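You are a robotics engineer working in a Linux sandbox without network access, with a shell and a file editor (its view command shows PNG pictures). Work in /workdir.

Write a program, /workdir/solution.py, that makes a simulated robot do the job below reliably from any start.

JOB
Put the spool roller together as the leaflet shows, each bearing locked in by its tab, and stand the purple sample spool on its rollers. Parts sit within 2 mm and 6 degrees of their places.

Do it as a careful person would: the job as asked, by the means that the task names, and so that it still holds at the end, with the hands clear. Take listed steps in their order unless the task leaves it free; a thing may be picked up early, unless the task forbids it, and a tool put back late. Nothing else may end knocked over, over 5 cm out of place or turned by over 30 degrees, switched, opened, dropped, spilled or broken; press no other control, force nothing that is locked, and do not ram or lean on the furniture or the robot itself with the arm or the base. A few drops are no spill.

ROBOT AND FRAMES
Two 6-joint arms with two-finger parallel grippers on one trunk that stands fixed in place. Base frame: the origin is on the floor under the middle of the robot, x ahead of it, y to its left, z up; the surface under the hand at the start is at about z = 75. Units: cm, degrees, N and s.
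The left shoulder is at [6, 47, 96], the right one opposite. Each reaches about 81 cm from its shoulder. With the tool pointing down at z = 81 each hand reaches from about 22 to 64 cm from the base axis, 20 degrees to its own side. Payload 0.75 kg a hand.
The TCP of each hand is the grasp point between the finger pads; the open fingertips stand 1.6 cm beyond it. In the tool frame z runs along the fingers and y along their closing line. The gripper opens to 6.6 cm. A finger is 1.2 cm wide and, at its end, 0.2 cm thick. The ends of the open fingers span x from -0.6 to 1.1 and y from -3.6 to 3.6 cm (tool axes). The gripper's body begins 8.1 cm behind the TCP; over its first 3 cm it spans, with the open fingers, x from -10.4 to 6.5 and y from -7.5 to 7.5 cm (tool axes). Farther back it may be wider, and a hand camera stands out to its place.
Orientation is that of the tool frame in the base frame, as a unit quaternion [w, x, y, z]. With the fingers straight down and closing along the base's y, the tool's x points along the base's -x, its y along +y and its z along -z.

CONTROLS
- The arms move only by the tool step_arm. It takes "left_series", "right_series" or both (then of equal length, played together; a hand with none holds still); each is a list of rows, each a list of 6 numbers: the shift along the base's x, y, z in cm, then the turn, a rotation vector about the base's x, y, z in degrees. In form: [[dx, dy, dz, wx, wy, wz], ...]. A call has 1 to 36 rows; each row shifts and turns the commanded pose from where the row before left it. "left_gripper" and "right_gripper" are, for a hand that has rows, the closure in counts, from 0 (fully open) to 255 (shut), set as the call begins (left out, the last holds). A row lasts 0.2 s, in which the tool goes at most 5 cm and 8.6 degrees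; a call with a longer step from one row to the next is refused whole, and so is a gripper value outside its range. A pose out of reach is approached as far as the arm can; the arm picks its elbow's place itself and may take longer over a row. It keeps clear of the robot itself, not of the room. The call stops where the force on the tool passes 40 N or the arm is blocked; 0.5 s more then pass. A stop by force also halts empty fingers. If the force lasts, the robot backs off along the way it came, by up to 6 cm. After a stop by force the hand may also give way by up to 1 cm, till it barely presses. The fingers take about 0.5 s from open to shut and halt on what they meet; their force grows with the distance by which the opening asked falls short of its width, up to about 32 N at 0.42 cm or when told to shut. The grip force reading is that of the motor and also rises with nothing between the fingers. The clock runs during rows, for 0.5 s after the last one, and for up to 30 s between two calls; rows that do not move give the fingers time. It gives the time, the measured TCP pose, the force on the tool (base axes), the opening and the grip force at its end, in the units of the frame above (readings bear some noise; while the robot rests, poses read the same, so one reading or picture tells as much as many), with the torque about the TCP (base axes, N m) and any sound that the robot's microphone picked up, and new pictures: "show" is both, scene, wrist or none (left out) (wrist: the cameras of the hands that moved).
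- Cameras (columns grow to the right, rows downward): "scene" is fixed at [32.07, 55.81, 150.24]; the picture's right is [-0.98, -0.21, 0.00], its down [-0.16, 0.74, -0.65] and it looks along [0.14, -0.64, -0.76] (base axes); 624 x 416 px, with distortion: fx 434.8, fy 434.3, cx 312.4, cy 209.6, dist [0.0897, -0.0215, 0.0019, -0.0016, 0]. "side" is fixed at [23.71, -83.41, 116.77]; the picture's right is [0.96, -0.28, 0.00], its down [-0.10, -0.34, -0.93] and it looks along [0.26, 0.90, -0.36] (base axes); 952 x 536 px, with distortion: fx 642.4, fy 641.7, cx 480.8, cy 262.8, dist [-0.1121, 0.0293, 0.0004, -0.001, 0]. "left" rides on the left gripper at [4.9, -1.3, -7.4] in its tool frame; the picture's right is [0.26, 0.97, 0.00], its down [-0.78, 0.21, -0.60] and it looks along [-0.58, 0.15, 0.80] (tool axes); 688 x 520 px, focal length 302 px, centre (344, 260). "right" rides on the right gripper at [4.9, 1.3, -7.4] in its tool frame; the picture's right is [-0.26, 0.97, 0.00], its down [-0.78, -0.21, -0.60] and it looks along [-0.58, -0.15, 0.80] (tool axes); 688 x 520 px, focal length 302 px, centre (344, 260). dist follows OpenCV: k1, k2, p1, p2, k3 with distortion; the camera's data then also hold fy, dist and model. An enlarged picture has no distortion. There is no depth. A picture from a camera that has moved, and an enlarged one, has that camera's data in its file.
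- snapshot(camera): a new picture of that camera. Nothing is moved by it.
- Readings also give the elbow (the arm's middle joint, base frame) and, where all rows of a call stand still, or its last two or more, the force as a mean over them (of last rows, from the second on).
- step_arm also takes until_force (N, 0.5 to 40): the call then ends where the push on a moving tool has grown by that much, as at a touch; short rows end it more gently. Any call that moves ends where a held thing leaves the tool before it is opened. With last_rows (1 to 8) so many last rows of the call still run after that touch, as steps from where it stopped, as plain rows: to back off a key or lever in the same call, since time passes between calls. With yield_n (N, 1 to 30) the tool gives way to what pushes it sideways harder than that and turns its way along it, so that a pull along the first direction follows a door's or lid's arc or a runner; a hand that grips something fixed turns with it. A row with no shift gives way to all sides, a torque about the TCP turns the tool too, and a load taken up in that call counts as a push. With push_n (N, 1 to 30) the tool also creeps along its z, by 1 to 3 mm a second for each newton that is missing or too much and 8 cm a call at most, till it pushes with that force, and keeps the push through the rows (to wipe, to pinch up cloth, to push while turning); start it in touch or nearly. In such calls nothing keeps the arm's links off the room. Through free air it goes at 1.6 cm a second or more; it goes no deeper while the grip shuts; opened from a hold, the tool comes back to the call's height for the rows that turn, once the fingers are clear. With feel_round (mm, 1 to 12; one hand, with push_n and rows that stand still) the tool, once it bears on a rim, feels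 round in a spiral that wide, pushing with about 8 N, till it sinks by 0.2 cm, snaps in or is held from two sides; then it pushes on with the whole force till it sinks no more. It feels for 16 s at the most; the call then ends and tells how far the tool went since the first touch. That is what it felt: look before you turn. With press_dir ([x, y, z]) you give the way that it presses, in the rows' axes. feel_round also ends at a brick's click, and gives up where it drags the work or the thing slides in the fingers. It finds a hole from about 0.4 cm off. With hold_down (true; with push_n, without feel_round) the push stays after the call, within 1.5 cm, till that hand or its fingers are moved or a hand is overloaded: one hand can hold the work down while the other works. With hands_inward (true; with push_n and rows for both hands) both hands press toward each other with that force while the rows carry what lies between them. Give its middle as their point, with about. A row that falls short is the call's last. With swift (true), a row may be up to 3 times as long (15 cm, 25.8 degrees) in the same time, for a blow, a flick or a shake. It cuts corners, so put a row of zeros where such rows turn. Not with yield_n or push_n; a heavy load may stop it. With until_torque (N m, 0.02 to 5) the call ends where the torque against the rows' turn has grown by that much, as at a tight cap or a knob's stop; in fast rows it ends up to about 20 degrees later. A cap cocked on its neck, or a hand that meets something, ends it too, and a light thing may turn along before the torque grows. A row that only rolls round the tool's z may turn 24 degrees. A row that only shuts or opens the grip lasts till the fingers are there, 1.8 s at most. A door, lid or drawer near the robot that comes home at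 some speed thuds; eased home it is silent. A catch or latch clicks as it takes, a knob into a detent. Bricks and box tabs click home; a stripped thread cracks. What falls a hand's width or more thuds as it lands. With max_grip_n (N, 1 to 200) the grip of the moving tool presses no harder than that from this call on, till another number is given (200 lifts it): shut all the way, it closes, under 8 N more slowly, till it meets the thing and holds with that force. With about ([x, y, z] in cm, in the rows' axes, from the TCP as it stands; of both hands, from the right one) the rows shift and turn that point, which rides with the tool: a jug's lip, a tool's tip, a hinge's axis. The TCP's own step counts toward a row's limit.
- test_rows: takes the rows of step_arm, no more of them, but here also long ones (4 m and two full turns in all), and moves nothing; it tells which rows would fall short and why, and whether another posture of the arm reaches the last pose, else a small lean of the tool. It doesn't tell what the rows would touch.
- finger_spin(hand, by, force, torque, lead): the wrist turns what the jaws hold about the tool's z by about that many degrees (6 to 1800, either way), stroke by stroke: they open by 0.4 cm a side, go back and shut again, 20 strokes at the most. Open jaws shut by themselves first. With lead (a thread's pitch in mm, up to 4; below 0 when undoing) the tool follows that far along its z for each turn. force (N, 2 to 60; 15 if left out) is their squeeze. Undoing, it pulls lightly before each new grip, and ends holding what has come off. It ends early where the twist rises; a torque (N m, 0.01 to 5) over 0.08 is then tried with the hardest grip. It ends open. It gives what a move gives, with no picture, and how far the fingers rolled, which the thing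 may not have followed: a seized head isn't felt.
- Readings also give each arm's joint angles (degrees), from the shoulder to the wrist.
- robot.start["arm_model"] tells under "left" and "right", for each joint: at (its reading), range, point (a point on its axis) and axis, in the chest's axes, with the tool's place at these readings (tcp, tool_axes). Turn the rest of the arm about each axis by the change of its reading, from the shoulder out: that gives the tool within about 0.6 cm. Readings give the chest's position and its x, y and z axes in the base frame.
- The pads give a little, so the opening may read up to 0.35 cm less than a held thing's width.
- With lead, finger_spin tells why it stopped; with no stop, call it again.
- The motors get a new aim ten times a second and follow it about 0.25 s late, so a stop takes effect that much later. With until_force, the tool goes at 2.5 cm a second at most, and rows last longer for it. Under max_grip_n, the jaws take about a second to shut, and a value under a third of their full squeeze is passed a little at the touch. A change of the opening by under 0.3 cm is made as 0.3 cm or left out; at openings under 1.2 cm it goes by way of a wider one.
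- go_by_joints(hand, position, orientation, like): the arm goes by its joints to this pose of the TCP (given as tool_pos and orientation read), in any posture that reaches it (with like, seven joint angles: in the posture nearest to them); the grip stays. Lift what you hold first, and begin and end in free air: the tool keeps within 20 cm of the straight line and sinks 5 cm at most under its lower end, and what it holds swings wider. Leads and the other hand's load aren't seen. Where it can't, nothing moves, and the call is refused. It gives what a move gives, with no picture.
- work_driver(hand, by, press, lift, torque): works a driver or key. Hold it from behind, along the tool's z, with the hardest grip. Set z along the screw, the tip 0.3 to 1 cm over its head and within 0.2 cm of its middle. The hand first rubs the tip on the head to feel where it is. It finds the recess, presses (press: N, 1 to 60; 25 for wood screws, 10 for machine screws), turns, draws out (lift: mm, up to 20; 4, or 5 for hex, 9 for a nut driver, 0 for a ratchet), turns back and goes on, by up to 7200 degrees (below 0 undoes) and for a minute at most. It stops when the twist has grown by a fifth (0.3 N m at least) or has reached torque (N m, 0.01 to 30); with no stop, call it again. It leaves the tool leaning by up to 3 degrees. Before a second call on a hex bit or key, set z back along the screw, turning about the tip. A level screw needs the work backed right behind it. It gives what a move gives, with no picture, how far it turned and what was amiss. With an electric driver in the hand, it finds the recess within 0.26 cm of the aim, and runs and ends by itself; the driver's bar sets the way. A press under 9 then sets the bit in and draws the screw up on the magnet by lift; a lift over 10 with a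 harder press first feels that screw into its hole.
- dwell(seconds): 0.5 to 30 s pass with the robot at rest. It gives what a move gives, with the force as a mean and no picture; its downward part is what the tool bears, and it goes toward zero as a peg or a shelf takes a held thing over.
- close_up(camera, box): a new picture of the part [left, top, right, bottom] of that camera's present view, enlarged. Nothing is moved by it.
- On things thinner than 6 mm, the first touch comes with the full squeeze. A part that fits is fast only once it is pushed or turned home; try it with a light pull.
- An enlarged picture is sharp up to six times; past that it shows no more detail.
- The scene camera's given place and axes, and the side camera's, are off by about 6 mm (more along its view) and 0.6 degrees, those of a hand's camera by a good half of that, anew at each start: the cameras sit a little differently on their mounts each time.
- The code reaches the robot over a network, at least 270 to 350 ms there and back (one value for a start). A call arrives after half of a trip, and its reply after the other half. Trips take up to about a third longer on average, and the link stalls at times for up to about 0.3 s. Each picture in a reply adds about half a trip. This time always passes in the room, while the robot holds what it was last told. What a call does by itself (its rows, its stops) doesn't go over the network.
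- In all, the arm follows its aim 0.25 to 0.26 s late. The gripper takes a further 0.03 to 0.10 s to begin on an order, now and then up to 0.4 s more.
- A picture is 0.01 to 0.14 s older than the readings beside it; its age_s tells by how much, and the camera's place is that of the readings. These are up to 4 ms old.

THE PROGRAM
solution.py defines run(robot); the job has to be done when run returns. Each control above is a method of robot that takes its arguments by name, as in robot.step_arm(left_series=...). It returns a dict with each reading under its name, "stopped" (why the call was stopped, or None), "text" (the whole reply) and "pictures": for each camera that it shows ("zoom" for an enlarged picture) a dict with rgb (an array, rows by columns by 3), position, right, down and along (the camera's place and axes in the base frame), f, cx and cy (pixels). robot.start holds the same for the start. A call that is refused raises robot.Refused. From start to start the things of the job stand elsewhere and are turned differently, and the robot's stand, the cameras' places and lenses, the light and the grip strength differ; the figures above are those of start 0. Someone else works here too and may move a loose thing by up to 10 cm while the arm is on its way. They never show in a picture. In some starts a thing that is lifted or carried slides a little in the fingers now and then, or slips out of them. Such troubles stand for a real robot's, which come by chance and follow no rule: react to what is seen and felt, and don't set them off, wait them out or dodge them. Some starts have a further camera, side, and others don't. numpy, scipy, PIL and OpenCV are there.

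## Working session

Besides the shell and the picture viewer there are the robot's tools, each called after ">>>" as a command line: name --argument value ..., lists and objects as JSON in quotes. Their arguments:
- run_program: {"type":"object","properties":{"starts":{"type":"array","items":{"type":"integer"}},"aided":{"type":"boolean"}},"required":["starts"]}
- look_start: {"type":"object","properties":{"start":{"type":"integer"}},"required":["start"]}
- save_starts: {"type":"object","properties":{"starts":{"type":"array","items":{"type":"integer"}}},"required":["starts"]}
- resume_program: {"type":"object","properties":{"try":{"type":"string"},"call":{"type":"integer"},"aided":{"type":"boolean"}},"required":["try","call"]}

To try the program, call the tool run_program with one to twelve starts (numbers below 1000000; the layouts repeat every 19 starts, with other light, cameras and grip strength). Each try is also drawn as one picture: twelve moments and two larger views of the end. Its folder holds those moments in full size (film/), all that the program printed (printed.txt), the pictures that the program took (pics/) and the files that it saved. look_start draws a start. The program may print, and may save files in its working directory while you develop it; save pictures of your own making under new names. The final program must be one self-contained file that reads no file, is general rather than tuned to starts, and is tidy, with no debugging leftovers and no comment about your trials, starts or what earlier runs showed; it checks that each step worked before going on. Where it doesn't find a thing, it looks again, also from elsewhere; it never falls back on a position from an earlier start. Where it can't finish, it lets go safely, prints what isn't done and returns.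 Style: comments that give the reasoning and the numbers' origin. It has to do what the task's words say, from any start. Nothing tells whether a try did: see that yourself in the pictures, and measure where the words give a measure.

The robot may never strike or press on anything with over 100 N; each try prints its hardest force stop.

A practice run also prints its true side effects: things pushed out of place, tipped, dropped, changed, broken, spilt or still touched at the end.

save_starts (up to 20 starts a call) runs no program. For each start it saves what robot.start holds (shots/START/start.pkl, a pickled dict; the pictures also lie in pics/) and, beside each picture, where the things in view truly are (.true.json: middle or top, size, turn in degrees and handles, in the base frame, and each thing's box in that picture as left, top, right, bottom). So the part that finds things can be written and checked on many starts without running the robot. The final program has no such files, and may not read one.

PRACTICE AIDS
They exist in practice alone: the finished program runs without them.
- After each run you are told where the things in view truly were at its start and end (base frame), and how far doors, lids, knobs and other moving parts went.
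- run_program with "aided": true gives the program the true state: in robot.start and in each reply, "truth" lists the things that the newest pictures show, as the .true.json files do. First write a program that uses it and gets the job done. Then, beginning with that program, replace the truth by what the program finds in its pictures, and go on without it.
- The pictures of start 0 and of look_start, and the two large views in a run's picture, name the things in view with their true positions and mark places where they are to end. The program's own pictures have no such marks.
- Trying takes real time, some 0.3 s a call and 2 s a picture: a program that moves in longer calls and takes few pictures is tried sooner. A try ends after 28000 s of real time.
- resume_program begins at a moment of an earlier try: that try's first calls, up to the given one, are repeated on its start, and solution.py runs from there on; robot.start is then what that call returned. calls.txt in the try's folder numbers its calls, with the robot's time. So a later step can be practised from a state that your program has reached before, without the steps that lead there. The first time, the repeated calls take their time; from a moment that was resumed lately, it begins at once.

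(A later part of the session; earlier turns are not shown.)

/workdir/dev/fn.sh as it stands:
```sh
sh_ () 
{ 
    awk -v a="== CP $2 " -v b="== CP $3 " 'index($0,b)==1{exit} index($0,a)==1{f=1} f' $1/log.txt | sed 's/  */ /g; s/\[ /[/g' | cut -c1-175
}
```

```bash
cd /workdir/runs; . ../dev/fn.sh; sh_ 040_start145 712 828
```

```text
== CP 712 build_in guide t 1548 cpu 157 pics 196
 take_aim 712 right q [14.52 24.72 123.01 84.88 60.5 36.15] slack [-0.07 -0.44 0.68 0.24 0.01 -0.33] sag [0. -0.11 -0.31 -0.33 -0.26 0.47]
 look guide True [30.86 25.01 77.68] [0.15 -0.13 -0.02 0. -0.06 -0. ] sp 0.03 sh 0.91 vw 0.91 col 1.00 p140_look_guide
 take 716 left guide cost 2.3 w 1.00 gap 1.90 lean 15 [30.86 25.01 77.68]
 last look 1.00 p141_lastlook
 shut 0.96
 took gap 0.96 miss [0. 0.06 0.13 -0.05 0. -0. ]
 hold 729 True [0.01 -0.03 -0.02 0.28 0.06 0.66] raw [0.02 -0.04 -0.02 0.27 0.06 0.67] lean 15 sp 0.00 sh 0.88 vw 0.72 col 0.95 p142_hold
 assembly 731 left True [-0.33 -0.04 -0.01 0.18 0.22 0.3 ] z 75.00 whole 0.87 sp 0.85 sh 0.87 vw 0.33 col 0.95 p143_asm
 straight_in 732
 glide 734 [0.03 0.1 1.01 0.29 0.07 0.13] F [-0.8 3. 3.2]
 glide 735 [0.11 -0.24 0.99 -0.62 -0.13 0.12] F [0.7 0.2 8. ]
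 press 736 [0.11 -0.25 0.99 -0.6 -0.15 0.04] F [-0.3 0.1 8.1]
 glide 738 [-0. -0.03 1.02 -0.11 -0.06 -0.44] F [-0.8 2. 3.5]
 glide 739 [0.08 -0.41 1.01 -0.69 -0.08 -0.03] F [-0.6 4.3 5.5]
 press 740 [0.08 -0.42 1.01 -0.69 -0.08 -0.03] F [1.9 -3.2 8.1]
 glide 742 [0.01 0.03 1.07 -0.04 -0.12 -0.27] F [-0.1 1.1 1.8]
 glide 743 [0.01 -0.31 1.01 -0.68 0.07 -0.22] F [-0.7 2.1 3.2]
 press 744 [0.07 -0.41 1.03 -0.93 -0.17 -0.2 ] F [2.7 -3.5 8.3]
 glide 746 [-0.03 -0.16 1.28 -0.59 -0.03 -0.29] F [0. -0.2 1.4]
 glide 748 [-0.05 0.17 1.19 -0.3 -0.15 -0.05] F [2. -0.7 0.9]
 glide 749 [-0.03 -0.18 1.02 -0.61 0.01 -0.06] F [-2.4 5.1 3.7]
 press 750 [0.02 -0.26 1.03 -0.86 -0.24 -0.21] F [2. -4.5 6.9]
 hold 752 True [-0. 0.01 -0.01 -0.12 -0.09 -0.05] raw [-0. 0.01 -0.01 -0.12 -0.09 -0.05] lean 15 sp 0.00 sh 0.87 vw 0.72 col 0.90 p144_hold
 assembly 754 left True [0.24 0.01 -0.01 -0.02 -0.07 0.02] z 74.99 whole 0.89 sp 0.81 sh 0.92 vw 0.34 col 1.00 p145_asm
 glide 757 [-0.08 -0.03 1.2 -0.01 0.05 0.23] F [-0.4 0.4 1.3]
 glide 758 [0.03 -0.04 0.77 0.01 -0.15 -0.18] F [-0.2 -2.1 2.4]
 press 759 [-0.02 0.12 0.49 0.25 -0.06 -0.21] F [2.5 -2.6 2.8]
 seat 759
 glide 760 [-0.01 0.14 0.02 -0.16 0.07 -0.21] F [0.1 1.2 9.6]
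 assembly 766 left True [-0.09 0.11 0.01 0.06 0.06 -0.83] z 75.00 whole 0.94 sp 0.81 sh 0.97 vw 0.46 col 1.00 p146_asm
 sits 767 left guide True [0.03 -0. 0.04 0.14 0.1 1.15] sp 0.04 sh 0.95 vw 0.83 col 1.00 p147_sits
== CP 767 build_in spool t 1656 cpu 161 pics 205
 take_aim 767 left q [67.62 39.27 65.73 10.58 61.28 160. ] slack [0.05 -0.74 -0.2 -0.21 -0.15 0.36] sag [0. -0.18 0.44 0.07 -0.54 0.07]
 look spool True [33.1 -45.81 81.99] [-0.01 0.03 -0. 0.06 -0. 0.01] sp 0.00 sh 0.94 vw 0.84 col 0.72 p148_look_spool
 take 772 right spool cost 1.0 w 5.00 gap 6.60 lean 0 [33.1 -45.81 81.99]
 last look 0.85 p149_lastlook
 shut 4.96
 took gap 4.96 miss [0.12 0. 0.18 0. -0.54 0. ]
 hold 788 True [0.46 -0.11 0.11 0.26 4.76 -0.14] raw [0.44 -0.12 0.22 0.22 4.29 -0.14] lean 1 sp 0.00 sh 0.69 vw 0.68 col 0.83 p150_hold
 assembly 790 right True [0.05 0.05 -0. -0.26 -0.2 0.16] z 75.00 whole 0.91 sp 0.00 sh 0.94 vw 0.28 col 0.70 p151_asm
 straight_in 791
 glide 793 [0.16 0.04 0.65 -0. -0.12 0.04] F [2.4 1.3 2.3]
 glide 795 [0.01 0.02 0.72 0.34 -0.24 -0.08] F [4.6 4.5 -1.4]
 glide 796 [0.34 0.05 0.56 0.46 -0.92 0.05] F [2.3 0.8 7.8]
 press 797 [0.36 0.06 0.55 0.57 -1.03 0.05] F [2. 2.2 6.4]
 glide 799 [-0.01 0.01 0.74 0.23 -0.35 0.04] F [1. 0.3 0.1]
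 glide 800 [0.19 0.04 0.59 0.57 -0.69 -0.07] F [1.7 0.6 4.8]
 press 801 [0.32 0.06 0.55 0.57 -0.92 -0.07] F [2.1 2.7 3.4]
 glide 803 [-0.04 0.06 0.77 0.12 -0. 0.15] F [-0.2 -0.1 0. ]
 glide 804 [0.36 0.12 0.56 0.67 -0.69 -0.2 ] F [3. 2.1 9.5]
 press 805 [0.35 0.1 0.56 0.56 -0.69 -0.08] F [0.9 0. 3.7]
 glide 807 [-0.06 0.06 0.73 0.24 -0.35 0.15] F [-0.7 0.1 -0.1]
 glide 808 [0.3 0.11 0.55 0.68 -0.81 -0.08] F [2.5 1.7 8.9]
 press 809 [0.29 0.1 0.55 0.58 -0.92 0.05] F [0.3 1.3 3. ]
 hold 811 False [-0.39 0.08 0.45 -0.14 -4.32 0.28] raw [-0.01 -0.02 0.08 -0.03 -0.19 0.05] lean 5 (np.float64(0.99), np.float64(1.25)) sp 0.00 sh 0.65 vw 0.68 col 0.91 p152_ho
Trying again: the spool has slid
 recover 811 [(4.96, array([0.95, 37.09, -6.3 , 7.74, -1.14, 175.53]))]
== CP 812 build_in spool t 1751 cpu 166 pics 211
 hold 814 True [-0.03 -0. 0.11 0.01 -0.26 -0.02] raw [-0.04 -0. 0.16 0.01 -0.47 -0.02] lean 1 sp 0.00 sh 0.97 vw 0.71 col 0.88 p153_hold
 assembly 816 right True [-0.1 -0.11 0. -0.21 0.48 -0.31] z 75.00 whole 0.83 sp 0.04 sh 0.89 vw 0.30 col 0.74 p154_asm
 straight_in 817
 glide 819 [0.05 0.05 0.65 0.16 -0.12 0.05] F [-0.3 1.2 -2.1]
 glide 820 [0.06 0.05 0.1 0.17 -0.23 -0.03] F [-0.1 -0.8 0.3]
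 seat 820
 glide 821 [0.07 0.08 0.1 0.17 -0.23 -0.03] F [-3.5 -3. -1. ]
 assembly 827 right True [-0.01 0.07 0. 0.43 -0.18 0.05] z 75.00 whole 0.85 sp 0.00 sh 0.88 vw 0.37 col 0.91 p155_asm
 sits 828 right spool True [-0.02 -0.05 -0.08 0.02 -0. 0.05] sp 0.00 sh 1.00 vw 0.78 col 0.71 p156_sits
```

```bash
cd /workdir/runs; . ../dev/fn.sh; sh_ 040_start138 145 271
```

```text
== CP 145 build_in frame t 319 cpu 42 pics 63
 look frame True [41.49 -28.64 77.89] [-0.04 -0.04 -0.01 0.16 -0.08 -0.04] sp 0.03 sh 0.89 vw 0.91 col 0.97 p031_look_frame
 take 148 right frame cost 1.3 w 1.13 gap 2.33 lean 0 [41.49 -28.64 77.89]
 last look 0.97 p032_lastlook
 shut 1.07
 took gap 1.07 miss [0.07 0. -0.13 0. 0.13 0. ]
 hold 158 True [-0.04 0.02 0.04 0.18 -0.33 0.06] raw [-0.03 0.03 0.02 0.19 -0.33 0.06] lean 0 sp 0.04 sh 0.86 vw 0.76 col 0.81 p033_hold
 assembly 160 right True [0.02 0.14 0.02 -0.04 0.05 -0.13] z 75.01 whole 0.88 sp 0.07 sh 0.95 vw 0.49 col 0.82 p034_asm
 end_in 161
 glide 163 [-0.61 -0.01 1.4 -0.03 5.13 0.09] F [0.1 1.3 1.5]
 glide 164 [-0.4 0.14 1.35 0.43 4.77 0.09] F [-2.5 -1.7 6. ]
 press 165 [-0.39 0.13 1.34 0.32 4.66 0.09] F [-1. -1. 2.8]
 glide 167 [-0.39 0.08 1.47 -0.02 4.9 -0.02] F [-0.2 -0.2 1. ]
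 glide 168 [-0.29 0.19 1.34 0.2 4.55 -0.02] F [-2.4 -2. 5.5]
 press 169 [-0.3 0.18 1.34 0.2 4.66 0.09] F [1.1 0.3 3.1]
 glide 171 [-0.35 0.01 1.69 0.2 4.77 0.21] F [-2.2 -2.2 -0.1]
 glide 173 [-0.55 -0.22 1.48 -0.03 5. -0.02] F [0. 0.9 0.7]
 glide 174 [-0.42 -0.04 1.32 0.54 4.66 -0.03] F [-1.2 0. 7.2]
 press 175 [-0.42 -0.06 1.31 0.43 4.66 0.09] F [-0.9 -0.7 2.9]
 glide 177 [-0.59 -0.07 1.4 -0.03 5.01 0.09] F [-0.4 -1. -0.1]
 glide 178 [-0.31 0.36 1.29 0.77 4.43 0.09] F [-2. -1.9 3.2]
 press 179 [-0.3 0.36 1.28 0.77 4.43 0.09] F [-1. -0.3 2.9]
 hold 181 True [0.04 0.04 -0.01 -0.47 0.5 -0.01] raw [0.05 0.04 -0.03 -0.47 0.5 -0.01] lean 0 sp 0.00 sh 0.89 vw 0.76 col 0.83 p035_hold
 assembly 183 right True [0.01 -0.01 -0. 0.01 0. 0.04] z 75.01 whole 0.91 sp 0.20 sh 0.96 vw 0.49 col 0.83 p036_asm
 glide 186 [-0.45 0.36 1.63 0.18 5.07 -0.27] F [0.8 0. 1.3]
 glide 187 [-0.27 0.45 1.34 0.52 4.48 -0.04] F [-0.4 -1.3 5.5]
 press 188 [-0.28 0.39 1.34 0.4 4.48 0.07] F [-2.5 -2.1 1.3]
 glide 190 [-0.42 -0.25 1.55 0.17 4.83 -0.05] F [0.9 -0.4 0.1]
 glide 191 [-0.42 -0.3 0.86 0.05 4.83 -0.16] F [0.4 0.2 0.1]
 lean 192 [-0.03 -0.25 0.94 0.16 5.16 -0.05] F [-5.4 -3.7 -0.1]
 lean 193 [0.05 -0.3 0.77 0.16 4.25 -0.27] F [2.7 4.5 -2.2]
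 lean 194 [0.13 -0.28 0.43 0.29 1.76 -0.38] F [2.6 3.9 -2.4]
 lean 195 [0.14 -0.28 0.25 0.3 0.29 -0.36] F [2.7 5.2 -1.6]
 seat 195
 glide 196 [0.11 -0.25 -0.01 -0.04 -0.15 -0.36] F [-1.9 -2.2 2.2]
 assembly 201 right True [0.1 -0.01 -0.01 -0.08 0.04 -0.38] z 75.00 whole 0.90 sp 0.24 sh 0.85 vw 0.56 col 0.94 p037_asm
 sits 202 right frame True [0.03 -0.02 0.03 0.11 -0.12 0.11] sp 0.08 sh 0.88 vw 0.91 col 0.99 p038_sits
== CP 202 build_in roller t 426 cpu 47 pics 72
 look roller True [48.18 -36.63 76.69] [0.12 -0.03 -0.01 -0.06 -0. 0.08] sp 0.00 sh 0.85 vw 1.00 col 0.94 p039_look_roller
 take 205 right roller cost 1.1 w 1.80 gap 2.70 lean 0 [48.18 -36.63 76.69]
 last look 0.95 p040_lastlook
 shut 1.65
 took gap 1.65 miss [-0. -0.08 -0.02 -0.05 0. 0. ]
 hold 216 True [0.13 0.01 0.12 0.03 0.09 0.16] raw [0.17 0.02 0.05 0.06 0.1 0.17] lean 0 sp 0.15 sh 0.85 vw 0.83 col 0.80 p041_hold
 assembly 217 right True [-0.03 -0.02 -0.01 0.37 -0.48 0.15] z 74.99 whole 0.90 sp 0.03 sh 0.87 vw 0.59 col 0.98 p042_asm
 tilt_in 217
 glide 220 [-0.07 0.06 2.59 11.98 0.19 0.3 ] F [0.7 0.6 1.2]
 glide 221 [-0.04 -0.23 2.58 11.9 0.11 -0.1 ] F [3.3 3.4 -1.2]
 glide 222 [0.01 -0.22 1.91 0.13 -0.13 -0.13] F [-3.8 -2.6 0. ]
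 glide 223 [-0. 0.02 1.04 0.05 -0.05 -0.14] F [-2.6 -3.3 0.4]
 seat 223
 glide 224 [-0.01 -0.06 0.43 -0.11 -0.05 0.02] F [-0.3 0. 1.3]
 glide 225 [0.03 -0.04 -0.14 -0.03 0.19 -0.31] F [-2.4 -1.8 3.8]
 assembly 230 right True [-0.04 0.02 -0.01 0.22 0.25 -0.11] z 74.97 whole 0.86 sp 0.00 sh 0.86 vw 0.84 col 0.99 p043_asm
 sits 231 right roller True [-0.04 0.05 0.03 0.87 -0. -0.41] sp 0.00 sh 0.90 vw 0.82 col 0.88 p044_sits
== CP 231 build_in roller t 492 cpu 50 pics 79
 look roller True [50.21 9.55 76.69] [0.03 0. 0.01 0.03 -0. -0.16] sp 0.13 sh 0.93 vw 1.00 col 0.99 p045_look_roller
 take 235 left roller cost 3.6 w 1.80 gap 2.70 lean 24 [50.21 9.55 76.69]
 last look 1.00 p046_lastlook
 shut 1.65
 took gap 1.65 miss [0. 0.2 0.12 0.3 0. 0. ]
 hold 244 True [-0.14 -0. -0.05 -0.06 -0.1 -0.3 ] raw [-0.18 0.01 0.03 -0.14 -0.11 -0.26] lean 27 sp 0.27 sh 0.87 vw 0.85 col 0.63 p047_hold
 assembly 245 left True [0.12 -0.11 0.04 0.02 0.43 0.12] z 75.01 whole 0.87 sp 0.16 sh 0.92 vw 0.44 col 0.98 p048_asm
 tilt_in 245
 glide 249 [-0.02 -0.14 2.91 -12.49 0.04 -0.01] F [-0.2 0.3 1.1]
 glide 250 [-0.08 0.2 2.41 -11.79 0.15 -0.3 ] F [3.6 -7.3 -1.9]
 glide 251 [0.13 -0.16 2.88 -1.15 -0.24 0.41] F [-3.2 7.9 3.4]
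 glide 252 [0.22 -0.44 2.73 -1.71 -0.57 -0.01] F [-5.2 10.3 8.7]
Trying again: the roller does not go in
 recover 252 [(1.67, array([-22.51, -14.71, 4.73, -11.33, -1.3 , 4.78]))]
== CP 253 build_in roller t 549 cpu 53 pics 84
 hold 255 True [-0.02 0.01 0.02 0.06 -2.95 0.14] raw [-0.05 0.01 0.07 0.07 -2.96 0.13] lean 27 sp 0.28 sh 0.84 vw 0.85 col 0.63 p049_hold
 assembly 256 left True [0.04 -0.02 -0. -0.06 -0.2 0.13] z 75.01 whole 0.88 sp 0.08 sh 0.90 vw 0.44 col 1.00 p050_asm
 tilt_in 256
 glide 259 [-0.07 -0.13 2.89 -11.95 -0.12 -0.08] F [1. -0.9 1.2]
 glide 260 [-0.12 0.25 2.5 -11.98 0.27 0.15] F [2.8 -6.5 -2.5]
 glide 262 [0.15 0.34 2.12 -0.48 0.11 0.26] F [-3.4 6.4 0.8]
 glide 263 [0.05 0.05 1.26 -0.28 0.23 0.01] F [-3.5 6.3 1.8]
 seat 263
 glide 264 [0.04 -0.08 0.97 -0.39 0.16 0.08] F [-3.7 8.2 2.4]
 glide 265 [-0.02 0.02 0.04 -0.13 0.08 0.01] F [0.2 -0.5 2. ]
 assembly 270 left True [0.01 0.03 -0. 0.04 0.14 -0.16] z 75.01 whole 0.91 sp 0.11 sh 0.92 vw 0.81 col 0.97 p051_asm
 sits 271 left roller True [-0.06 0.11 0.03 -0.19 -0. -0.11] sp 0.04 sh 0.92 vw 0.72 col 0.94 p052_sits
```

```bash
cd /workdir/runs; . ../dev/fn.sh; sh_ 040_start140 353 732 | grep -v -E "^ ?(glide|lean|take_aim|last look|shut|took)" | cut -c1-150
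```

```text
== CP 353 build_in bearing t 792 cpu 88 pics 125
 look bearing True [51.01 15.75 76.49] [0.12 -0.04 0. 0.01 0. 1.03] sp 0.01 sh 0.83 vw 0.87 col 1.00 p078_look_bearing
 take 356 left bearing cost 4.1 w 2.20 gap 3.10 lean 25 [51.01 15.75 76.49]
 hold 370 True [0.01 0. 0.05 -0.06 0.14 -0.13] raw [-0. 0. 0.07 -0.07 0.14 -0.12] lean 25 sp 0.56 sh 0.80 vw 0.87 col 1.00 p080_hold
 assembly 371 left True [-0.01 -0.02 0.01 -0.48 0.38 -0.32] z 75.00 whole 0.85 sp 0.10 sh 0.92 vw 0.70 col 0.96 p081_asm
 cradle 371
 assembly 380 left True [-0. -0.03 0.02 -0.16 0.04 -0.09] z 75.01 whole 0.88 sp 0.08 sh 0.95 vw 0.80 col 1.00 p082_asm
 sits 381 left bearing True [-0.02 0.03 -0. -0.47 0. -0.51] out 1.48 sp 0.72 sh 0.86 vw 0.91 col 1.00 p083_sits
== CP 381 build_in bearing t 840 cpu 94 pics 132
 look bearing True [53.14 -24.72 76.49] [0.09 -0.07 0.01 0. -0.09 0.59] sp 0.00 sh 0.83 vw 0.96 col 1.00 p084_look_bearing
 take 385 right bearing cost 5.0 w 2.20 gap 3.10 lean 28 [53.14 -24.72 76.49]
 hold 394 True [-0.01 0.03 0.05 0.43 0.71 0.72] raw [-0.03 0.03 0.06 0.45 0.71 0.74] lean 25 sp 0.50 sh 0.83 vw 0.93 col 1.00 p086_hold
 assembly 395 right True [-0.01 0.05 -0.02 0.18 -0.02 0.76] z 74.99 whole 0.84 sp 0.06 sh 0.93 vw 0.68 col 0.94 p087_asm
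 cradle 395
 assembly 410 right True [0. -0. 0.01 0.02 0.16 0.15] z 75.00 whole 0.82 sp 0.11 sh 0.91 vw 0.83 col 0.91 p088_asm
 sits 411 right bearing True [0.02 0.06 -0.03 -0.47 -0. -0.52] out 1.53 sp 0.74 sh 0.80 vw 0.91 col 1.00 p089_sits
== CP 411 push_home bearing t 902 cpu 98 pics 139
 assembly 414 left True [0.02 -0.04 0. -0.29 -0.4 -0.76] z 75.00 whole 0.77 sp 0.16 sh 0.90 vw 0.84 col 0.92 p090_asm
 sits 415 left bearing True [-0.02 0.03 -0.01 -0.41 -0. -0.75] out 1.48 sp 0.71 sh 0.90 vw 0.91 col 1.00 p091_sits
 assembly 416 right True [-0.07 0.01 -0.02 0.37 -0.07 0.37] z 74.99 whole 0.85 sp 0.20 sh 0.90 vw 0.81 col 0.91 p092_asm
 sits 417 right bearing True [0.01 0.03 -0.05 -0.36 0. -0.17] out 1.50 sp 0.76 sh 0.81 vw 0.89 col 1.00 p093_sits
 push 0.14 0.3 -> 1.87 [-0.01 1.86 -0.01] [0.03 1.88 -0.19] [-2.8 1.7 0.3] [-2.4 -1. 0.1]
 push 0.3 0.3 -> 1.53 [-0.19 1.49 -0.37] [0.09 1.58 -0.28] [-3. 3.1 2. ] [-3.7 -2.9 1.7]
 push 0.3 0.3 -> 1.18 [-0.1 1.13 -0.36] [0.03 1.23 -0.27] [-4. 3.8 1.9] [-4.5 -3.2 1.8]
 push 0.14 0.3 -> 1.07 [0.03 1.04 -0.34] [-0.02 1.1 -0.27] [-3.3 2.4 1.6] [-4. -2.7 1.6]
 push 0.14 0.3 -> 0.93 [-0.07 0.9 -0.36] [-0.08 0.95 -0.29] [-3.9 2.9 0.6] [-4.5 -2. 1.6]
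 push 0.14 0.3 -> 0.71 [-0.01 0.67 -0.17] [-0.09 0.75 -0.29] [-4. 2.5 1.6] [2.7 1.2 -1.2]
 push 0.14 0.3 -> 0.60 [0.04 0.53 -0.22] [0.08 0.66 -0.38] [-3.4 3. 2.6] [-3. -2.5 1.3]
 push 0.14 0.3 -> 0.55 [0.09 0.5 -0.24] [-0.05 0.61 -0.33] [-4.2 4.3 2. ] [-3.3 -5. 0.8]
 push 0.14 0.3 -> 0.54 [0.18 0.46 -0.29] [-0.16 0.61 -0.16] [-2.6 3.7 1.5] [-3.6 -3.9 0.9]
 push 0.14 1 -> 0.54 [-0.08 0.47 -0.48] [-0.07 0.62 -0.36] [4.1 -0.4 -2.6] [2.1 -1.2 0. ]
 push -0.3 0 -> 0.75 [-0.18 0.7 -0.43] [0.29 0.8 -0.41] [4.8 -3. -2.1] [4. 2.5 -3.6]
 push 0.14 0.3 -> 0.58 [-0.24 0.52 -0.31] [-0. 0.65 -0.39] [-3.2 1.4 0.7] [-4.2 -3.1 2.4]
 push 0.14 0.3 -> 0.51 [0.01 0.38 -0.36] [-0.08 0.63 -0.45] [-5.4 4.2 1.9] [-2.7 -4.8 1.8]
 push 0.14 0.3 -> 0.51 [0.17 0.35 -0.37] [-0.25 0.66 -0.41] [0.8 0.9 1.1] [0.5 -1.6 -2.2]
 push 0.14 2 -> 0.36 [-0.31 0.13 -0.47] [-0.01 0.58 -0.38] [2. 1.9 0.1] [4. -1.7 -2.5]
 push 0.14 0.3 -> 0.37 [0.09 0.16 -0.53] [-0.05 0.59 -0.37] [-3.7 2.5 1.7] [-3. -2.7 0.9]
 push 0.14 2 -> 0.35 [-0. 0.12 -0.54] [0.02 0.58 -0.4 ] [2.7 4.5 -1.9] [1.5 -4.2 1.7]
 push -0.3 0 -> 0.54 [-0.24 0.37 -0.51] [0.21 0.71 -0.47] [4.8 -4.6 -2.5] [3.3 2. -3.6]
 push 0.14 0.3 -> 0.41 [-0.04 0.28 -0.02] [0.09 0.53 -0.16] [0.3 0.5 -2.8] [0.1 -1. -2.9]
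 push 0.14 0.3 -> 0.32 [0.1 0.16 0.16] [-0.1 0.48 0.09] [-5.2 3.5 1.2] [-2.2 -3.9 0.8]
 push 0.14 0.3 -> 0.31 [0.19 0.14 0.06] [-0.24 0.49 0.05] [-2.3 4. 1.7] [-1.5 -2.9 1.2]
 push 0.14 2 -> 0.29 [-0.1 0.1 -0.07] [-0.11 0.48 0.08] [4.3 1.6 0.7] [6.3 -1. -2.3]
 push -0.3 0 -> 0.50 [-0.12 0.38 -0.13] [0.34 0.62 -0.14] [4.6 -3.3 -2.7] [3. 2. -2.4]
 push 0.14 0.3 -> 0.39 [0.07 0.23 -0.28] [-0.08 0.55 -0.26] [-3.8 3.8 1.9] [-3.9 -4.9 2. ]
 push 0.14 0.3 -> 0.37 [0.11 0.19 -0.22] [-0.19 0.54 -0.25] [-1.2 2.4 -0.4] [-0.9 -3.4 1.9]
 push 0.14 4 -> 0.35 [0.01 0.12 -0.21] [0.04 0.57 -0.31] [-2.8 9.4 -0.1] [5. -4.9 -1.5]
 push -0.3 0 -> 0.51 [-0.08 0.37 -0.37] [0.23 0.65 -0.39] [3.4 -2.4 -2.7] [3.7 2.6 -2.5]
 assembly 461 left True [0.03 0.04 0.02 -0.28 0.11 -0.49] z 75.00 whole 0.82 sp 0.13 sh 0.90 vw 0.83 col 0.98 p094_asm
 sits 462 left bearing True [-0.01 -1.29 -0.01 -0.45 -0. -0.1 ] out 0.17 sp 0.81 sh 0.92 vw 0.59 col 1.00 p095_sits
 assembly 463 right True [-0.08 0.02 -0. 0.3 -0.12 0.39] z 75.00 whole 0.83 sp 0.15 sh 0.91 vw 0.82 col 0.89 p096_asm
 sits 464 right bearing True [-0.01 -0.95 -0.02 12.65 -1.36 0.75] out 0.52 sp 0.72 sh 0.92 vw 0.82 col 1.00 p097_sits
Trying again: a bearing does not go home
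 recover 464 [(6.6, array([3.61, 10.76, -9.16, -59.39, 23.63, 12. ]))]
== CP 466 push_home bearing t 1002 cpu 105 pics 147
 assembly 469 left True [0.09 -0.05 0.01 -0.35 0.1 -0.41] z 75.01 whole 0.82 sp 0.19 sh 0.92 vw 0.86 col 0.96 p098_asm
 sits 470 left bearing True [-0. -1.31 -0.02 -0.24 0. -0.08] out 0.15 sp 0.78 sh 0.94 vw 0.59 col 1.00 p099_sits
 assembly 471 right True [-0.09 0.07 -0.01 0.32 -0.08 0.42] z 75.00 whole 0.82 sp 0.14 sh 0.91 vw 0.85 col 0.91 p100_asm
 sits 472 right bearing True [-0.01 -0.94 -0. 12.55 1.27 1.33] out 0.52 sp 0.73 sh 0.90 vw 0.84 col 1.00 p101_sits
 push 0.14 0.3 -> 0.73 [0.01 0.61 -0.29] [0.05 0.86 -0.28] [-0.7 0.8 0.4] [-2.4 -0.7 1.2]
 push 0.14 0.3 -> 0.59 [-0.01 0.49 -0.21] [-0.15 0.69 -0.44] [-2.9 3.5 0.6] [-3.7 -3.4 2.4]
 push 0.14 0.3 -> 0.55 [0. 0.37 -0.29] [-0.1 0.72 -0.6 ] [-2.8 2. 1.2] [5.3 1.1 -3.4]
 push 0.14 0.3 -> 0.44 [-0.07 0.19 -0.29] [0.14 0.69 -0.53] [-3.8 2.6 1.8] [4.4 0.7 -2.7]
 push 0.14 0.3 -> 0.42 [0.01 0.18 -0.37] [0.05 0.65 -0.37] [-3.8 3.7 1.6] [-1.4 -2.8 -1.1]
 push 0.14 1 -> 0.41 [0.05 0.16 -0.31] [0.07 0.66 -0.37] [-2.2 3.2 0.6] [-0.9 -4.2 1.9]
 push -0.3 0 -> 0.62 [-0.03 0.51 -0.5 ] [0.09 0.73 -0.32] [4.9 -3.5 -3.5] [3.4 3.1 -1.7]
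 push 0.14 0.3 -> 0.60 [-0.03 0.42 -0.49] [0.2 0.78 -0.7 ] [2.5 -1.9 -2.5] [-3.6 -2.2 3.3]
 push 0.14 0.3 -> 0.45 [-0.02 0.24 -0.22] [-0.05 0.66 -0.37] [-2.7 2.9 0.3] [-0.2 -2.9 -1.8]
 push 0.14 0.3 -> 0.42 [0.13 0.17 -0.39] [-0.03 0.66 -0.36] [-3.6 3.5 1.1] [-0.5 -1.3 0.9]
 push 0.14 2 -> 0.40 [0.09 0.13 -0.42] [-0.04 0.67 -0.41] [-0.4 4. 0. ] [2. -4. 0.2]
 push -0.3 0 -> 0.64 [-0.18 0.41 -0.59] [0.27 0.86 -0.62] [3.7 -3.4 -2.8] [4.2 2.9 -2.6]
 push 0.14 0.3 -> 0.47 [-0.06 0.29 -0.12] [0.03 0.65 -0.18] [0.1 1.4 -2.7] [-0.6 -0.6 -2.5]
 push 0.14 0.3 -> 0.37 [0. 0.18 0.07] [-0.02 0.56 0.03] [-1.2 2.5 -2. ] [-1.4 -2.9 -2.5]
 push 0.14 0.3 -> 0.37 [0.11 0.15 0.08] [-0.02 0.58 -0.01] [-3.6 4.1 0.9] [1.4 -0.3 -1.4]
 push 0.14 2 -> 0.33 [0.07 0.12 0.08] [0.06 0.55 0.11] [1.2 2.2 0.1] [4.8 -1.3 -3.1]
 push -0.3 0 -> 0.58 [-0.04 0.42 -0.15] [-0.01 0.74 0.08] [3.7 -3.7 -2.6] [3.1 1.1 -2.2]
 push 0.14 0.3 -> 0.46 [0.02 0.27 -0.16] [-0.04 0.66 -0.38] [-2.9 2.7 1.3] [-3.9 -3.5 1.3]
 push 0.14 0.3 -> 0.44 [-0.01 0.21 -0.24] [0.05 0.68 -0.43] [-3.4 3.7 1.7] [3.1 0.4 -2.3]
 push 0.14 4 -> 0.35 [-0.03 0.09 -0.36] [0.25 0.61 -0.22] [-1.2 10.3 2.8] [1.3 -7.5 -1. ]
 push 0.14 0.3 -> 0.39 [0.09 0.11 -0.31] [-0.33 0.68 -0.31] [-3.3 5.2 -0.6] [-3.1 -5.7 3.3]
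 push 0.14 4 -> 0.29 [-0.02 0.06 -0.32] [-0.17 0.51 0.02] [5. 3. -0.2] [7.3 -2. -2. ]
 push 0.14 0.3 -> 0.34 [0.16 0.07 -0.28] [-0.32 0.62 -0.21] [-0.6 3.3 -0.3] [3.2 0.6 3.8]
 push 0.14 4 -> 0.29 [-0.3 0.03 -0.43] [-0.12 0.55 -0.03] [3.7 5.3 0.2] [6.6 -2.8 0.4]
 push -0.3 0 -> 0.58 [-0.02 0.4 -0.4 ] [0.22 0.76 -0.32] [4.9 -2.7 -3. ] [1.9 1.5 -0.3]
 assembly 510 left True [-0.01 -0.13 0.02 -0.42 0.08 -0.75] z 75.02 whole 0.82 sp 0.23 sh 0.91 vw 0.86 col 0.96 p102_asm
 sits 511 left bearing True [-0.02 -1.29 -0.01 -0.15 0. 0.05] out 0.17 sp 0.85 sh 0.95 vw 0.64 col 1.00 p103_sits
 assembly 512 right True [-0.08 0.05 -0.03 0.39 -0.1 0.37] z 74.99 whole 0.84 sp 0.17 sh 0.92 vw 0.84 col 0.90 p104_asm
 sits 513 right bearing True [-0.02 -0.74 -0.03 0.1 0. 1.65] out 0.74 sp 0.77 sh 0.94 vw 0.78 col 1.00 p105_sits
Trying again: a bearing does not go home
 recover 513 [(6.6, array([3.88, 10.85, -9. , -59.58, 23.32, 11.99]))]
== CP 515 push_home bearing t 1083 cpu 112 pics 155
 assembly 518 left True [0.08 -0.01 0.01 -0.32 0.09 -0.38] z 75.01 whole 0.83 sp 0.13 sh 0.90 vw 0.86 col 0.98 p106_asm
 sits 519 left bearing True [-0.01 -1.3 -0.02 -0.27 0. -0.07] out 0.16 sp 0.81 sh 0.94 vw 0.59 col 1.00 p107_sits
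 assembly 520 right True [-0.06 -0. -0.01 0.29 -0.07 0.37] z 74.99 whole 0.81 sp 0.14 sh 0.90 vw 0.84 col 0.92 p108_asm
 sits 521 right bearing True [-0.01 -0.73 -0.02 -0.01 0. 1.59] out 0.74 sp 0.77 sh 0.94 vw 0.78 col 1.00 p109_sits
 push 0.14 0.3 -> 0.93 [-0.08 0.62 -0.33] [0.06 1.25 -0.25] [-3.6 2.2 2.1] [-1.6 -1.6 1.5]
 push 0.14 0.3 -> 0.77 [-0.04 0.44 -0.26] [0.07 1.1 -0.25] [-3.5 3.1 0.7] [-3.6 -2. 0.9]
 push 0.14 0.3 -> 0.62 [-0.05 0.27 -0.32] [0.1 0.96 -0.29] [-3.2 3.1 1.2] [-3.4 -2.3 2. ]
 push 0.14 0.3 -> 0.48 [0.03 0.18 -0.31] [0.05 0.78 -0.26] [-4.3 3.3 1.9] [-3.3 -2.3 2.1]
 push 0.14 0.3 -> 0.34 [-0.08 0.08 -0.34] [0.12 0.61 -0.32] [-3.7 4.6 0.5] [-3.7 -3.1 1.2]
 push 0.14 0.3 -> 0.33 [0.06 0.08 -0.41] [0.02 0.59 -0.31] [-3.4 3.8 2. ] [-2.6 -2.8 1.7]
 push 0.14 1 -> 0.31 [0.13 0.1 -0.41] [-0.04 0.52 -0.34] [5.5 0.3 -3.3] [0.4 -1.5 0.8]
 push -0.3 0 -> 0.51 [-0.03 0.41 -0.26] [0.33 0.62 -0.37] [3. -3.3 -2.5] [4.4 2.1 -3.6]
 push 0.14 0.3 -> 0.32 [0.01 0.23 -0.29] [0.14 0.42 -0.35] [-3.5 2.9 2.4] [-2.9 -2.5 2. ]
 push 0.14 0.3 -> 0.19 [-0.05 0.11 -0.31] [0.06 0.27 -0.39] [-3. 2.7 0.9] [-3.9 -2.4 1.6]
 push 0.14 0.3 -> 0.13 [0. 0.08 -0.43] [0.03 0.18 -0.5 ] [-3.6 3.7 1.9] [-3. -3.9 0.8]
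 push 0.14 0.3 -> 0.13 [0.17 0.06 -0.46] [-0.08 0.19 -0.49] [-4.1 4.5 2.4] [4.6 0.8 -1.3]
 push 0.14 2 -> 0.12 [-0.1 0.08 -0.71] [0.18 0.15 -0.47] [5.1 1.1 -3.1] [3.7 -1. -2.9]
 push -0.3 0 -> 0.43 [-0.07 0.48 -0.52] [0.28 0.38 -0.54] [4.8 -2.8 -2.1] [3.8 2.2 -2.2]
 assembly 550 left True [0.08 -0.01 0.02 -0.31 0.09 -0.29] z 75.02 whole 0.83 sp 0.23 sh 0.91 vw 0.86 col 0.96 p110_asm
 sits 551 left bearing True [-0.02 -1.3 -0.02 -0.12 0. 0.06] out 0.16 sp 0.86 sh 0.96 vw 0.65 col 1.00 p111_sits
 assembly 552 right True [-0.08 0.01 -0.03 0.32 -0.11 0.34] z 74.99 whole 0.83 sp 0.16 sh 0.89 vw 0.84 col 0.91 p112_asm
 sits 553 right bearing True [-0.01 -1.31 -0.04 -0.44 -0. 0.1 ] out 0.17 sp 0.78 sh 0.94 vw 0.58 col 1.00 p113_sits
== CP 553 build_in bearing t 1139 cpu 118 pics 163
 look bearing True [45.93 15.35 76.49] [0.03 -0.02 0.01 -0.01 -0. -1.54] sp 0.00 sh 0.85 vw 0.87 col 1.00 p114_look_bearing
 take 558 left bearing cost 4.1 w 2.20 gap 3.10 lean 25 [45.93 15.35 76.49]
 hold 568 True [-0.01 0. 0.03 -0.09 0.19 -0.19] raw [-0.02 0.01 0.06 -0.11 0.2 -0.19] lean 25 sp 0.38 sh 0.83 vw 0.87 col 1.00 p116_hold
 assembly 569 left True [0.11 0.01 0.01 0.15 -0.17 -0.04] z 75.00 whole 0.85 sp 0.05 sh 0.92 vw 0.69 col 1.00 p117_asm
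 cradle 569
 assembly 584 left True [0. -0. 0. -0.15 0.06 -0.15] z 75.00 whole 0.91 sp 0.14 sh 0.92 vw 0.78 col 0.98 p118_asm
 sits 585 left bearing True [-0.01 0.12 -0. -0.55 0. -0.28] out 1.57 sp 0.72 sh 0.90 vw 0.93 col 1.00 p119_sits
== CP 585 build_in bearing t 1201 cpu 122 pics 170
 look bearing True [46.26 -26.63 76.48] [-0.04 -0. 0.03 0.46 -0.36 0.11] sp 0.00 sh 0.84 vw 0.96 col 1.00 p120_look_bearing
 take 590 right bearing cost 5.1 w 2.20 gap 3.10 lean 28 [46.26 -26.63 76.48]
 hold 601 True [-0.1 0.04 0.03 0.31 0.36 0.73] raw [-0.15 0.03 0.12 0.34 0.38 0.76] lean 25 sp 0.33 sh 0.81 vw 0.89 col 1.00 p122_hold
 assembly 602 right True [0.04 0.07 -0. 0.1 0.05 -0.04] z 75.00 whole 0.88 sp 0.07 sh 0.94 vw 0.69 col 0.88 p123_asm
 cradle 602
 assembly 614 right True [0.01 -0.03 -0. -0.22 -0.06 0.18] z 74.99 whole 0.85 sp 0.05 sh 0.92 vw 0.81 col 0.94 p124_asm
 sits 615 right bearing True [0. -0.13 0.01 -0.7 0. -0.69] out 1.31 sp 0.79 sh 0.83 vw 0.91 col 1.00 p125_sits
== CP 615 push_home bearing t 1270 cpu 127 pics 177
 assembly 618 left True [-0.07 -0.04 0.02 -0.29 0.1 -0.42] z 75.01 whole 0.83 sp 0.13 sh 0.93 vw 0.54 col 0.97 p126_asm
 sits 619 left bearing True [-0.02 0.13 0. -0.13 0. 0.03] out 1.58 sp 0.66 sh 0.88 vw 1.00 col 1.00 p127_sits
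 assembly 620 right True [-0.08 0.01 -0.02 0.53 0.23 0.89] z 74.99 whole 0.85 sp 0.10 sh 0.96 vw 0.55 col 0.94 p128_asm
 sits 621 right bearing True [0.01 -0.13 0.01 -0.43 0. -1.23] out 1.32 sp 0.79 sh 0.87 vw 0.89 col 1.00 p129_sits
 push 0.14 0.3 -> 1.79 [-0.11 1.9 -0.32] [0.03 1.69 -0.24] [-3.8 2.6 1.5] [-4.6 -2. 1.6]
 push 0.3 0.3 -> 1.42 [-0.02 1.48 -0.26] [-0.08 1.35 -0.25] [-5.2 3.4 1.3] [-4.3 -2.3 2. ]
 push 0.3 0.3 -> 1.05 [-0.1 1.1 -0.25] [-0.17 1. -0.28] [-4.3 3.9 1.5] [-4.6 -3.2 1. ]
 push 0.14 0.3 -> 0.84 [-0.03 0.8 -0.3 ] [-0.01 0.88 -0.34] [-4.8 3.6 2.8] [2.9 1.3 -2.3]
 push 0.14 0.3 -> 0.64 [0.11 0.56 -0.32] [-0.13 0.73 -0.18] [-5. 3.4 2.1] [-3.6 -2.2 0. ]
 push 0.14 0.3 -> 0.59 [0.22 0.56 -0.27] [-0.24 0.61 -0.14] [-4.2 3.5 1.5] [3.3 0.3 1.3]
 push 0.14 0.3 -> 0.63 [0.08 0.55 -0.39] [-0.15 0.72 -0.44] [3.6 -1.6 -1.8] [-1.8 -1.8 2.3]
 push 0.14 1 -> 0.63 [-0.07 0.55 -0.47] [0.04 0.72 -0.5 ] [2.8 0.2 -2.7] [6.3 0.8 -2.6]
 push -0.3 0 -> 0.87 [-0.2 0.8 -0.47] [0.17 0.93 -0.49] [4.8 -3.4 -2.6] [4.7 2.2 -2. ]
 push 0.14 0.3 -> 0.61 [-0.05 0.51 -0.25] [-0.15 0.72 -0.09] [-4.9 3.4 2.2] [-2.5 -2.2 0.2]
 push 0.14 0.3 -> 0.61 [0.07 0.48 -0.34] [-0.02 0.74 -0.56] [-4.3 4.4 1.6] [-1.7 -2.5 2.2]
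 push 0.14 2 -> 0.40 [0.13 0.15 -0.22] [-0.05 0.65 -0.33] [0.4 2.3 2. ] [-1.2 -6.1 0.3]
 push 0.14 0.3 -> 0.38 [0.1 0.14 -0.45] [-0.17 0.63 -0.31] [-3.5 3.6 1.9] [-4.8 -3.3 0.9]
 push 0.14 2 -> 0.39 [0.01 0.14 -0.56] [-0.27 0.64 -0.36] [-0.8 4.5 1.1] [4.4 -2.9 1.8]
 push -0.3 0 -> 0.60 [-0.21 0.41 -0.64] [0.23 0.8 -0.62] [5.5 -3.3 -2.6] [4.4 3.2 -3. ]
 push 0.14 0.3 -> 0.43 [-0.19 0.18 -0.2 ] [0.13 0.68 -0.26] [-0.2 -0.2 -3. ] [-1.3 -1.2 -2.4]
 push 0.14 0.3 -> 0.38 [0.14 0.13 0.16] [0.05 0.64 -0.13] [-4.8 4.3 2. ] [-0.6 -0.2 -2.1]
 push 0.14 0.3 -> 0.36 [0.23 0.11 0.18] [-0.04 0.62 -0.02] [-2.2 3.1 2. ] [-0.8 -1.3 -3. ]
 push 0.14 2 -> 0.32 [-0.03 0.11 -0.12] [-0.27 0.53 0.27] [4.3 1.9 -1.1] [2.2 -2.8 -1.7]
 push -0.3 0 -> 0.55 [-0.12 0.4 -0.25] [0.24 0.71 -0.18] [5.1 -3. -2.6] [5.2 2.9 -3.2]
 push 0.14 0.3 -> 0.38 [-0.06 0.18 -0.02] [-0.12 0.58 -0.12] [-2.9 2.9 0.7] [-4.9 -4.1 1.7]
 push 0.14 0.3 -> 0.37 [0.06 0.14 -0.27] [-0.11 0.61 -0.2 ] [-4.5 4.7 1.5] [4.5 0.2 -0.7]
 push 0.14 4 -> 0.34 [0.12 0.12 -0.25] [0.05 0.56 -0.23] [-2.5 9.3 0.6] [2.7 -6. -0.5]
 push -0.3 0 -> 0.60 [-0.27 0.43 -0.59] [0.12 0.77 -0.4 ] [6.4 -3.3 -1.8] [4.2 2.8 -1.6]
 assembly 660 left True [0.07 -0. 0.01 -0.18 -0.1 -0.6 ] z 75.00 whole 0.85 sp 0.04 sh 0.91 vw 0.86 col 0.98 p130_asm
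 sits 661 left bearing True [-0. -1.27 -0.02 -0.38 -0. -0.14] out 0.19 sp 0.72 sh 0.95 vw 0.62 col 1.00 p131_sits
 assembly 664 right True [-0.02 0.04 -0.01 0.01 0.21 0.44] z 74.99 whole 0.78 sp 0.02 sh 0.91 vw 0.85 col 0.98 p132_asm
 sits 665 right bearing True [-0.02 -1.31 -0.03 -0.39 -0. -0.18] out 0.17 sp 0.79 sh 0.89 vw 0.62 col 1.00 p133_sits
 assembly 668 left True [0.06 -0.03 0.01 0.06 -0.52 -0.17] z 75.00 whole 0.89 sp 0.04 sh 0.95 vw 0.74 col 1.00 p134_asm
 sits 669 left bearing True [-0. -1.3 -0.02 -0.46 -0. -0.27] out 0.16 sp 0.71 sh 0.93 vw 0.60 col 1.00 p135_sits
 assembly 672 right True [-0.04 0.01 -0.02 -0.1 0.37 0.06] z 74.99 whole 0.84 sp 0.03 sh 0.88 vw 0.88 col 0.96 p136_asm
 sits 673 right bearing True [0.01 -0.97 0.01 9.52 -0.46 0.48] out 0.48 sp 0.78 sh 0.93 vw 0.82 col 1.00 p137_sits
Trying again: a bearing does not go home
 recover 673 [(6.6, array([10.19, -8.63, -12.03, 54.47, 17.81, 141.81]))]
== CP 673 push_home bearing t 1401 cpu 137 pics 189
 assembly 676 left True [-0.01 -0.05 0.02 -0.24 -0.21 -0.35] z 75.01 whole 0.86 sp 0.00 sh 0.92 vw 0.59 col 0.98 p138_asm
 sits 677 left bearing True [-0.02 -1.29 -0.02 -0.18 0. -0.08] out 0.17 sp 0.83 sh 0.93 vw 0.64 col 1.00 p139_sits
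 assembly 678 right True [-0.07 0.09 -0.02 0.46 0.19 0.47] z 74.99 whole 0.83 sp 0.11 sh 0.96 vw 0.57 col 0.97 p140_asm
 sits 679 right bearing True [-0. -0.96 0.01 9.64 -1.02 0.06] out 0.48 sp 0.75 sh 0.92 vw 0.80 col 1.00 p141_sits
 push 0.14 0.3 -> 0.74 [-0.05 0.55 -0.33] [0.13 0.93 -0.51] [-1.4 0.6 0.1] [-2.6 -2.2 1.3]
 push 0.14 0.3 -> 0.60 [-0.07 0.43 -0.31] [-0.04 0.77 -0.48] [-5.2 2.6 1.8] [-5. -2.9 1.5]
 push 0.14 0.3 -> 0.41 [-0.03 0.18 -0.27] [0.05 0.64 -0.32] [-3.6 1.9 1.7] [-2.3 -2.6 -0.6]
 push 0.14 0.3 -> 0.41 [0.03 0.18 -0.33] [-0.09 0.64 -0.51] [-4.4 3.9 1.4] [-5. -3.8 2.6]
 push 0.14 1 -> 0.19 [0.08 0.09 -0.27] [0.25 0.3 -0.64] [-1.8 3.3 1.5] [5.9 1.6 -3. ]
 push 0.14 0.3 -> 0.18 [0.06 0.12 -0.33] [-0.07 0.25 -0.43] [-3. 4.3 -0.2] [-4.9 -2.7 1.8]
 push 0.14 1 -> 0.19 [0.03 0.13 -0.36] [-0.17 0.25 -0.47] [4.9 -0.8 -2.6] [5.8 0.8 -2.1]
 push -0.3 0 -> 0.47 [-0.13 0.49 -0.51] [0.13 0.44 -0.63] [4.8 -3.8 -2.1] [6.2 3.7 -2.5]
 push 0.14 0.3 -> 0.29 [-0.1 0.34 -0.36] [-0. 0.24 -0.26] [-5.4 2.3 1.7] [-0.9 -1.8 -2.1]
 push 0.14 0.3 -> 0.23 [0.04 0.25 -0.31] [-0.04 0.22 -0.43] [-3.5 2.9 1.4] [-5.3 -2.4 1.9]
 push 0.14 0.3 -> 0.19 [-0.04 0.18 -0.4 ] [-0.05 0.19 -0.4 ] [-3.9 3.4 1.4] [4.9 1.5 -1.7]
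 push 0.14 0.3 -> 0.18 [-0.03 0.15 -0.39] [-0.01 0.22 -0.43] [-4.4 4.3 2.5] [3. -0.5 -1.2]
 push 0.14 2 -> 0.17 [-0.03 0.14 -0.45] [-0.14 0.2 -0.48] [-5.2 7.8 1.3] [4.9 -1.6 -1.9]
 push -0.3 0 -> 0.37 [-0.12 0.41 -0.69] [0.24 0.34 -0.61] [4.9 -3.8 -3.4] [5.5 2.1 -3.2]
 push 0.14 0.3 -> 0.31 [0.04 0.36 -0.12] [0.26 0.25 -0.41] [0.3 -0.1 -2.7] [-1.3 -0.4 -3. ]
 push 0.14 0.3 -> 0.23 [-0.01 0.28 -0.05] [-0.21 0.19 0.22] [1.1 1.9 -2.4] [-2.1 -2.6 -2.5]
 push 0.14 0.3 -> 0.21 [0.04 0.22 0.04] [-0.21 0.19 0.24] [-1.3 2.2 0.4] [3.2 -0.4 -1.6]
 push 0.14 2 -> 0.17 [0.12 0.17 0.19] [-0.08 0.18 -0.07] [-4.6 6.2 1.6] [5.4 -1.9 0.3]
 push -0.3 0 -> 0.41 [-0.18 0.47 -0.23] [0.28 0.35 -0.1 ] [4.7 -3.5 -2.5] [5.7 3.6 -3.2]
 push 0.14 0.3 -> 0.28 [0.01 0.35 -0. ] [-0.07 0.21 -0.1 ] [-5. 3.8 1.5] [-4.1 -3.2 2.2]
 push 0.14 0.3 -> 0.20 [-0.04 0.22 -0.24] [-0.16 0.18 -0.09] [-4.5 3.1 1.6] [2.2 -0.2 0.1]
 push 0.14 0.3 -> 0.20 [0.01 0.21 -0.28] [-0.18 0.18 -0.16] [-4.6 4.5 1.4] [2.8 -0.3 -0.4]
 push 0.14 4 -> 0.17 [0.02 0.16 -0.34] [-0.02 0.19 -0.25] [-5.2 9.1 2.6] [3.6 -6.4 0. ]
 push -0.3 0 -> 0.37 [-0.1 0.46 -0.46] [0.24 0.29 -0.52] [5.2 -3.4 -2. ] [4.8 3.1 -2.7]
 assembly 719 left True [0.04 -0.09 0.02 -0.25 -0.02 -0.55] z 75.01 whole 0.86 sp 0.07 sh 0.92 vw 0.90 col 0.98 p142_asm
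 sits 720 left bearing True [-0.01 -1.27 -0.01 -0.29 0. 0.2 ] out 0.19 sp 0.73 sh 0.95 vw 0.62 col 1.00 p143_sits
 assembly 723 right True [0.02 0.05 -0.02 -0.02 0.24 0.51] z 74.99 whole 0.79 sp 0.05 sh 0.92 vw 0.86 col 0.98 p144_asm
 sits 724 right bearing True [-0.02 -1.31 -0.04 -0.53 -0. -0.26] out 0.16 sp 0.79 sh 0.89 vw 0.62 col 1.00 p145_sits
 assembly 727 left True [0.04 -0.02 0.02 0.03 -0.57 -0.24] z 75.01 whole 0.88 sp 0.03 sh 0.93 vw 0.84 col 1.00 p146_asm
 sits 728 left bearing True [-0. -1.29 -0.02 -0.34 -0. -0.12] out 0.17 sp 0.75 sh 0.95 vw 0.57 col 1.00 p147_sits
 assembly 731 right True [0.01 0.03 -0.01 0.01 0.34 0.07] z 74.99 whole 0.82 sp 0.02 sh 0.92 vw 0.86 col 0.98 p148_asm
 sits 732 right bearing True [0. -1.3 -0.03 -0.39 -0. 0.07] out 0.17 sp 0.83 sh 0.92 vw 0.61 col 1.00 p149_sits
```

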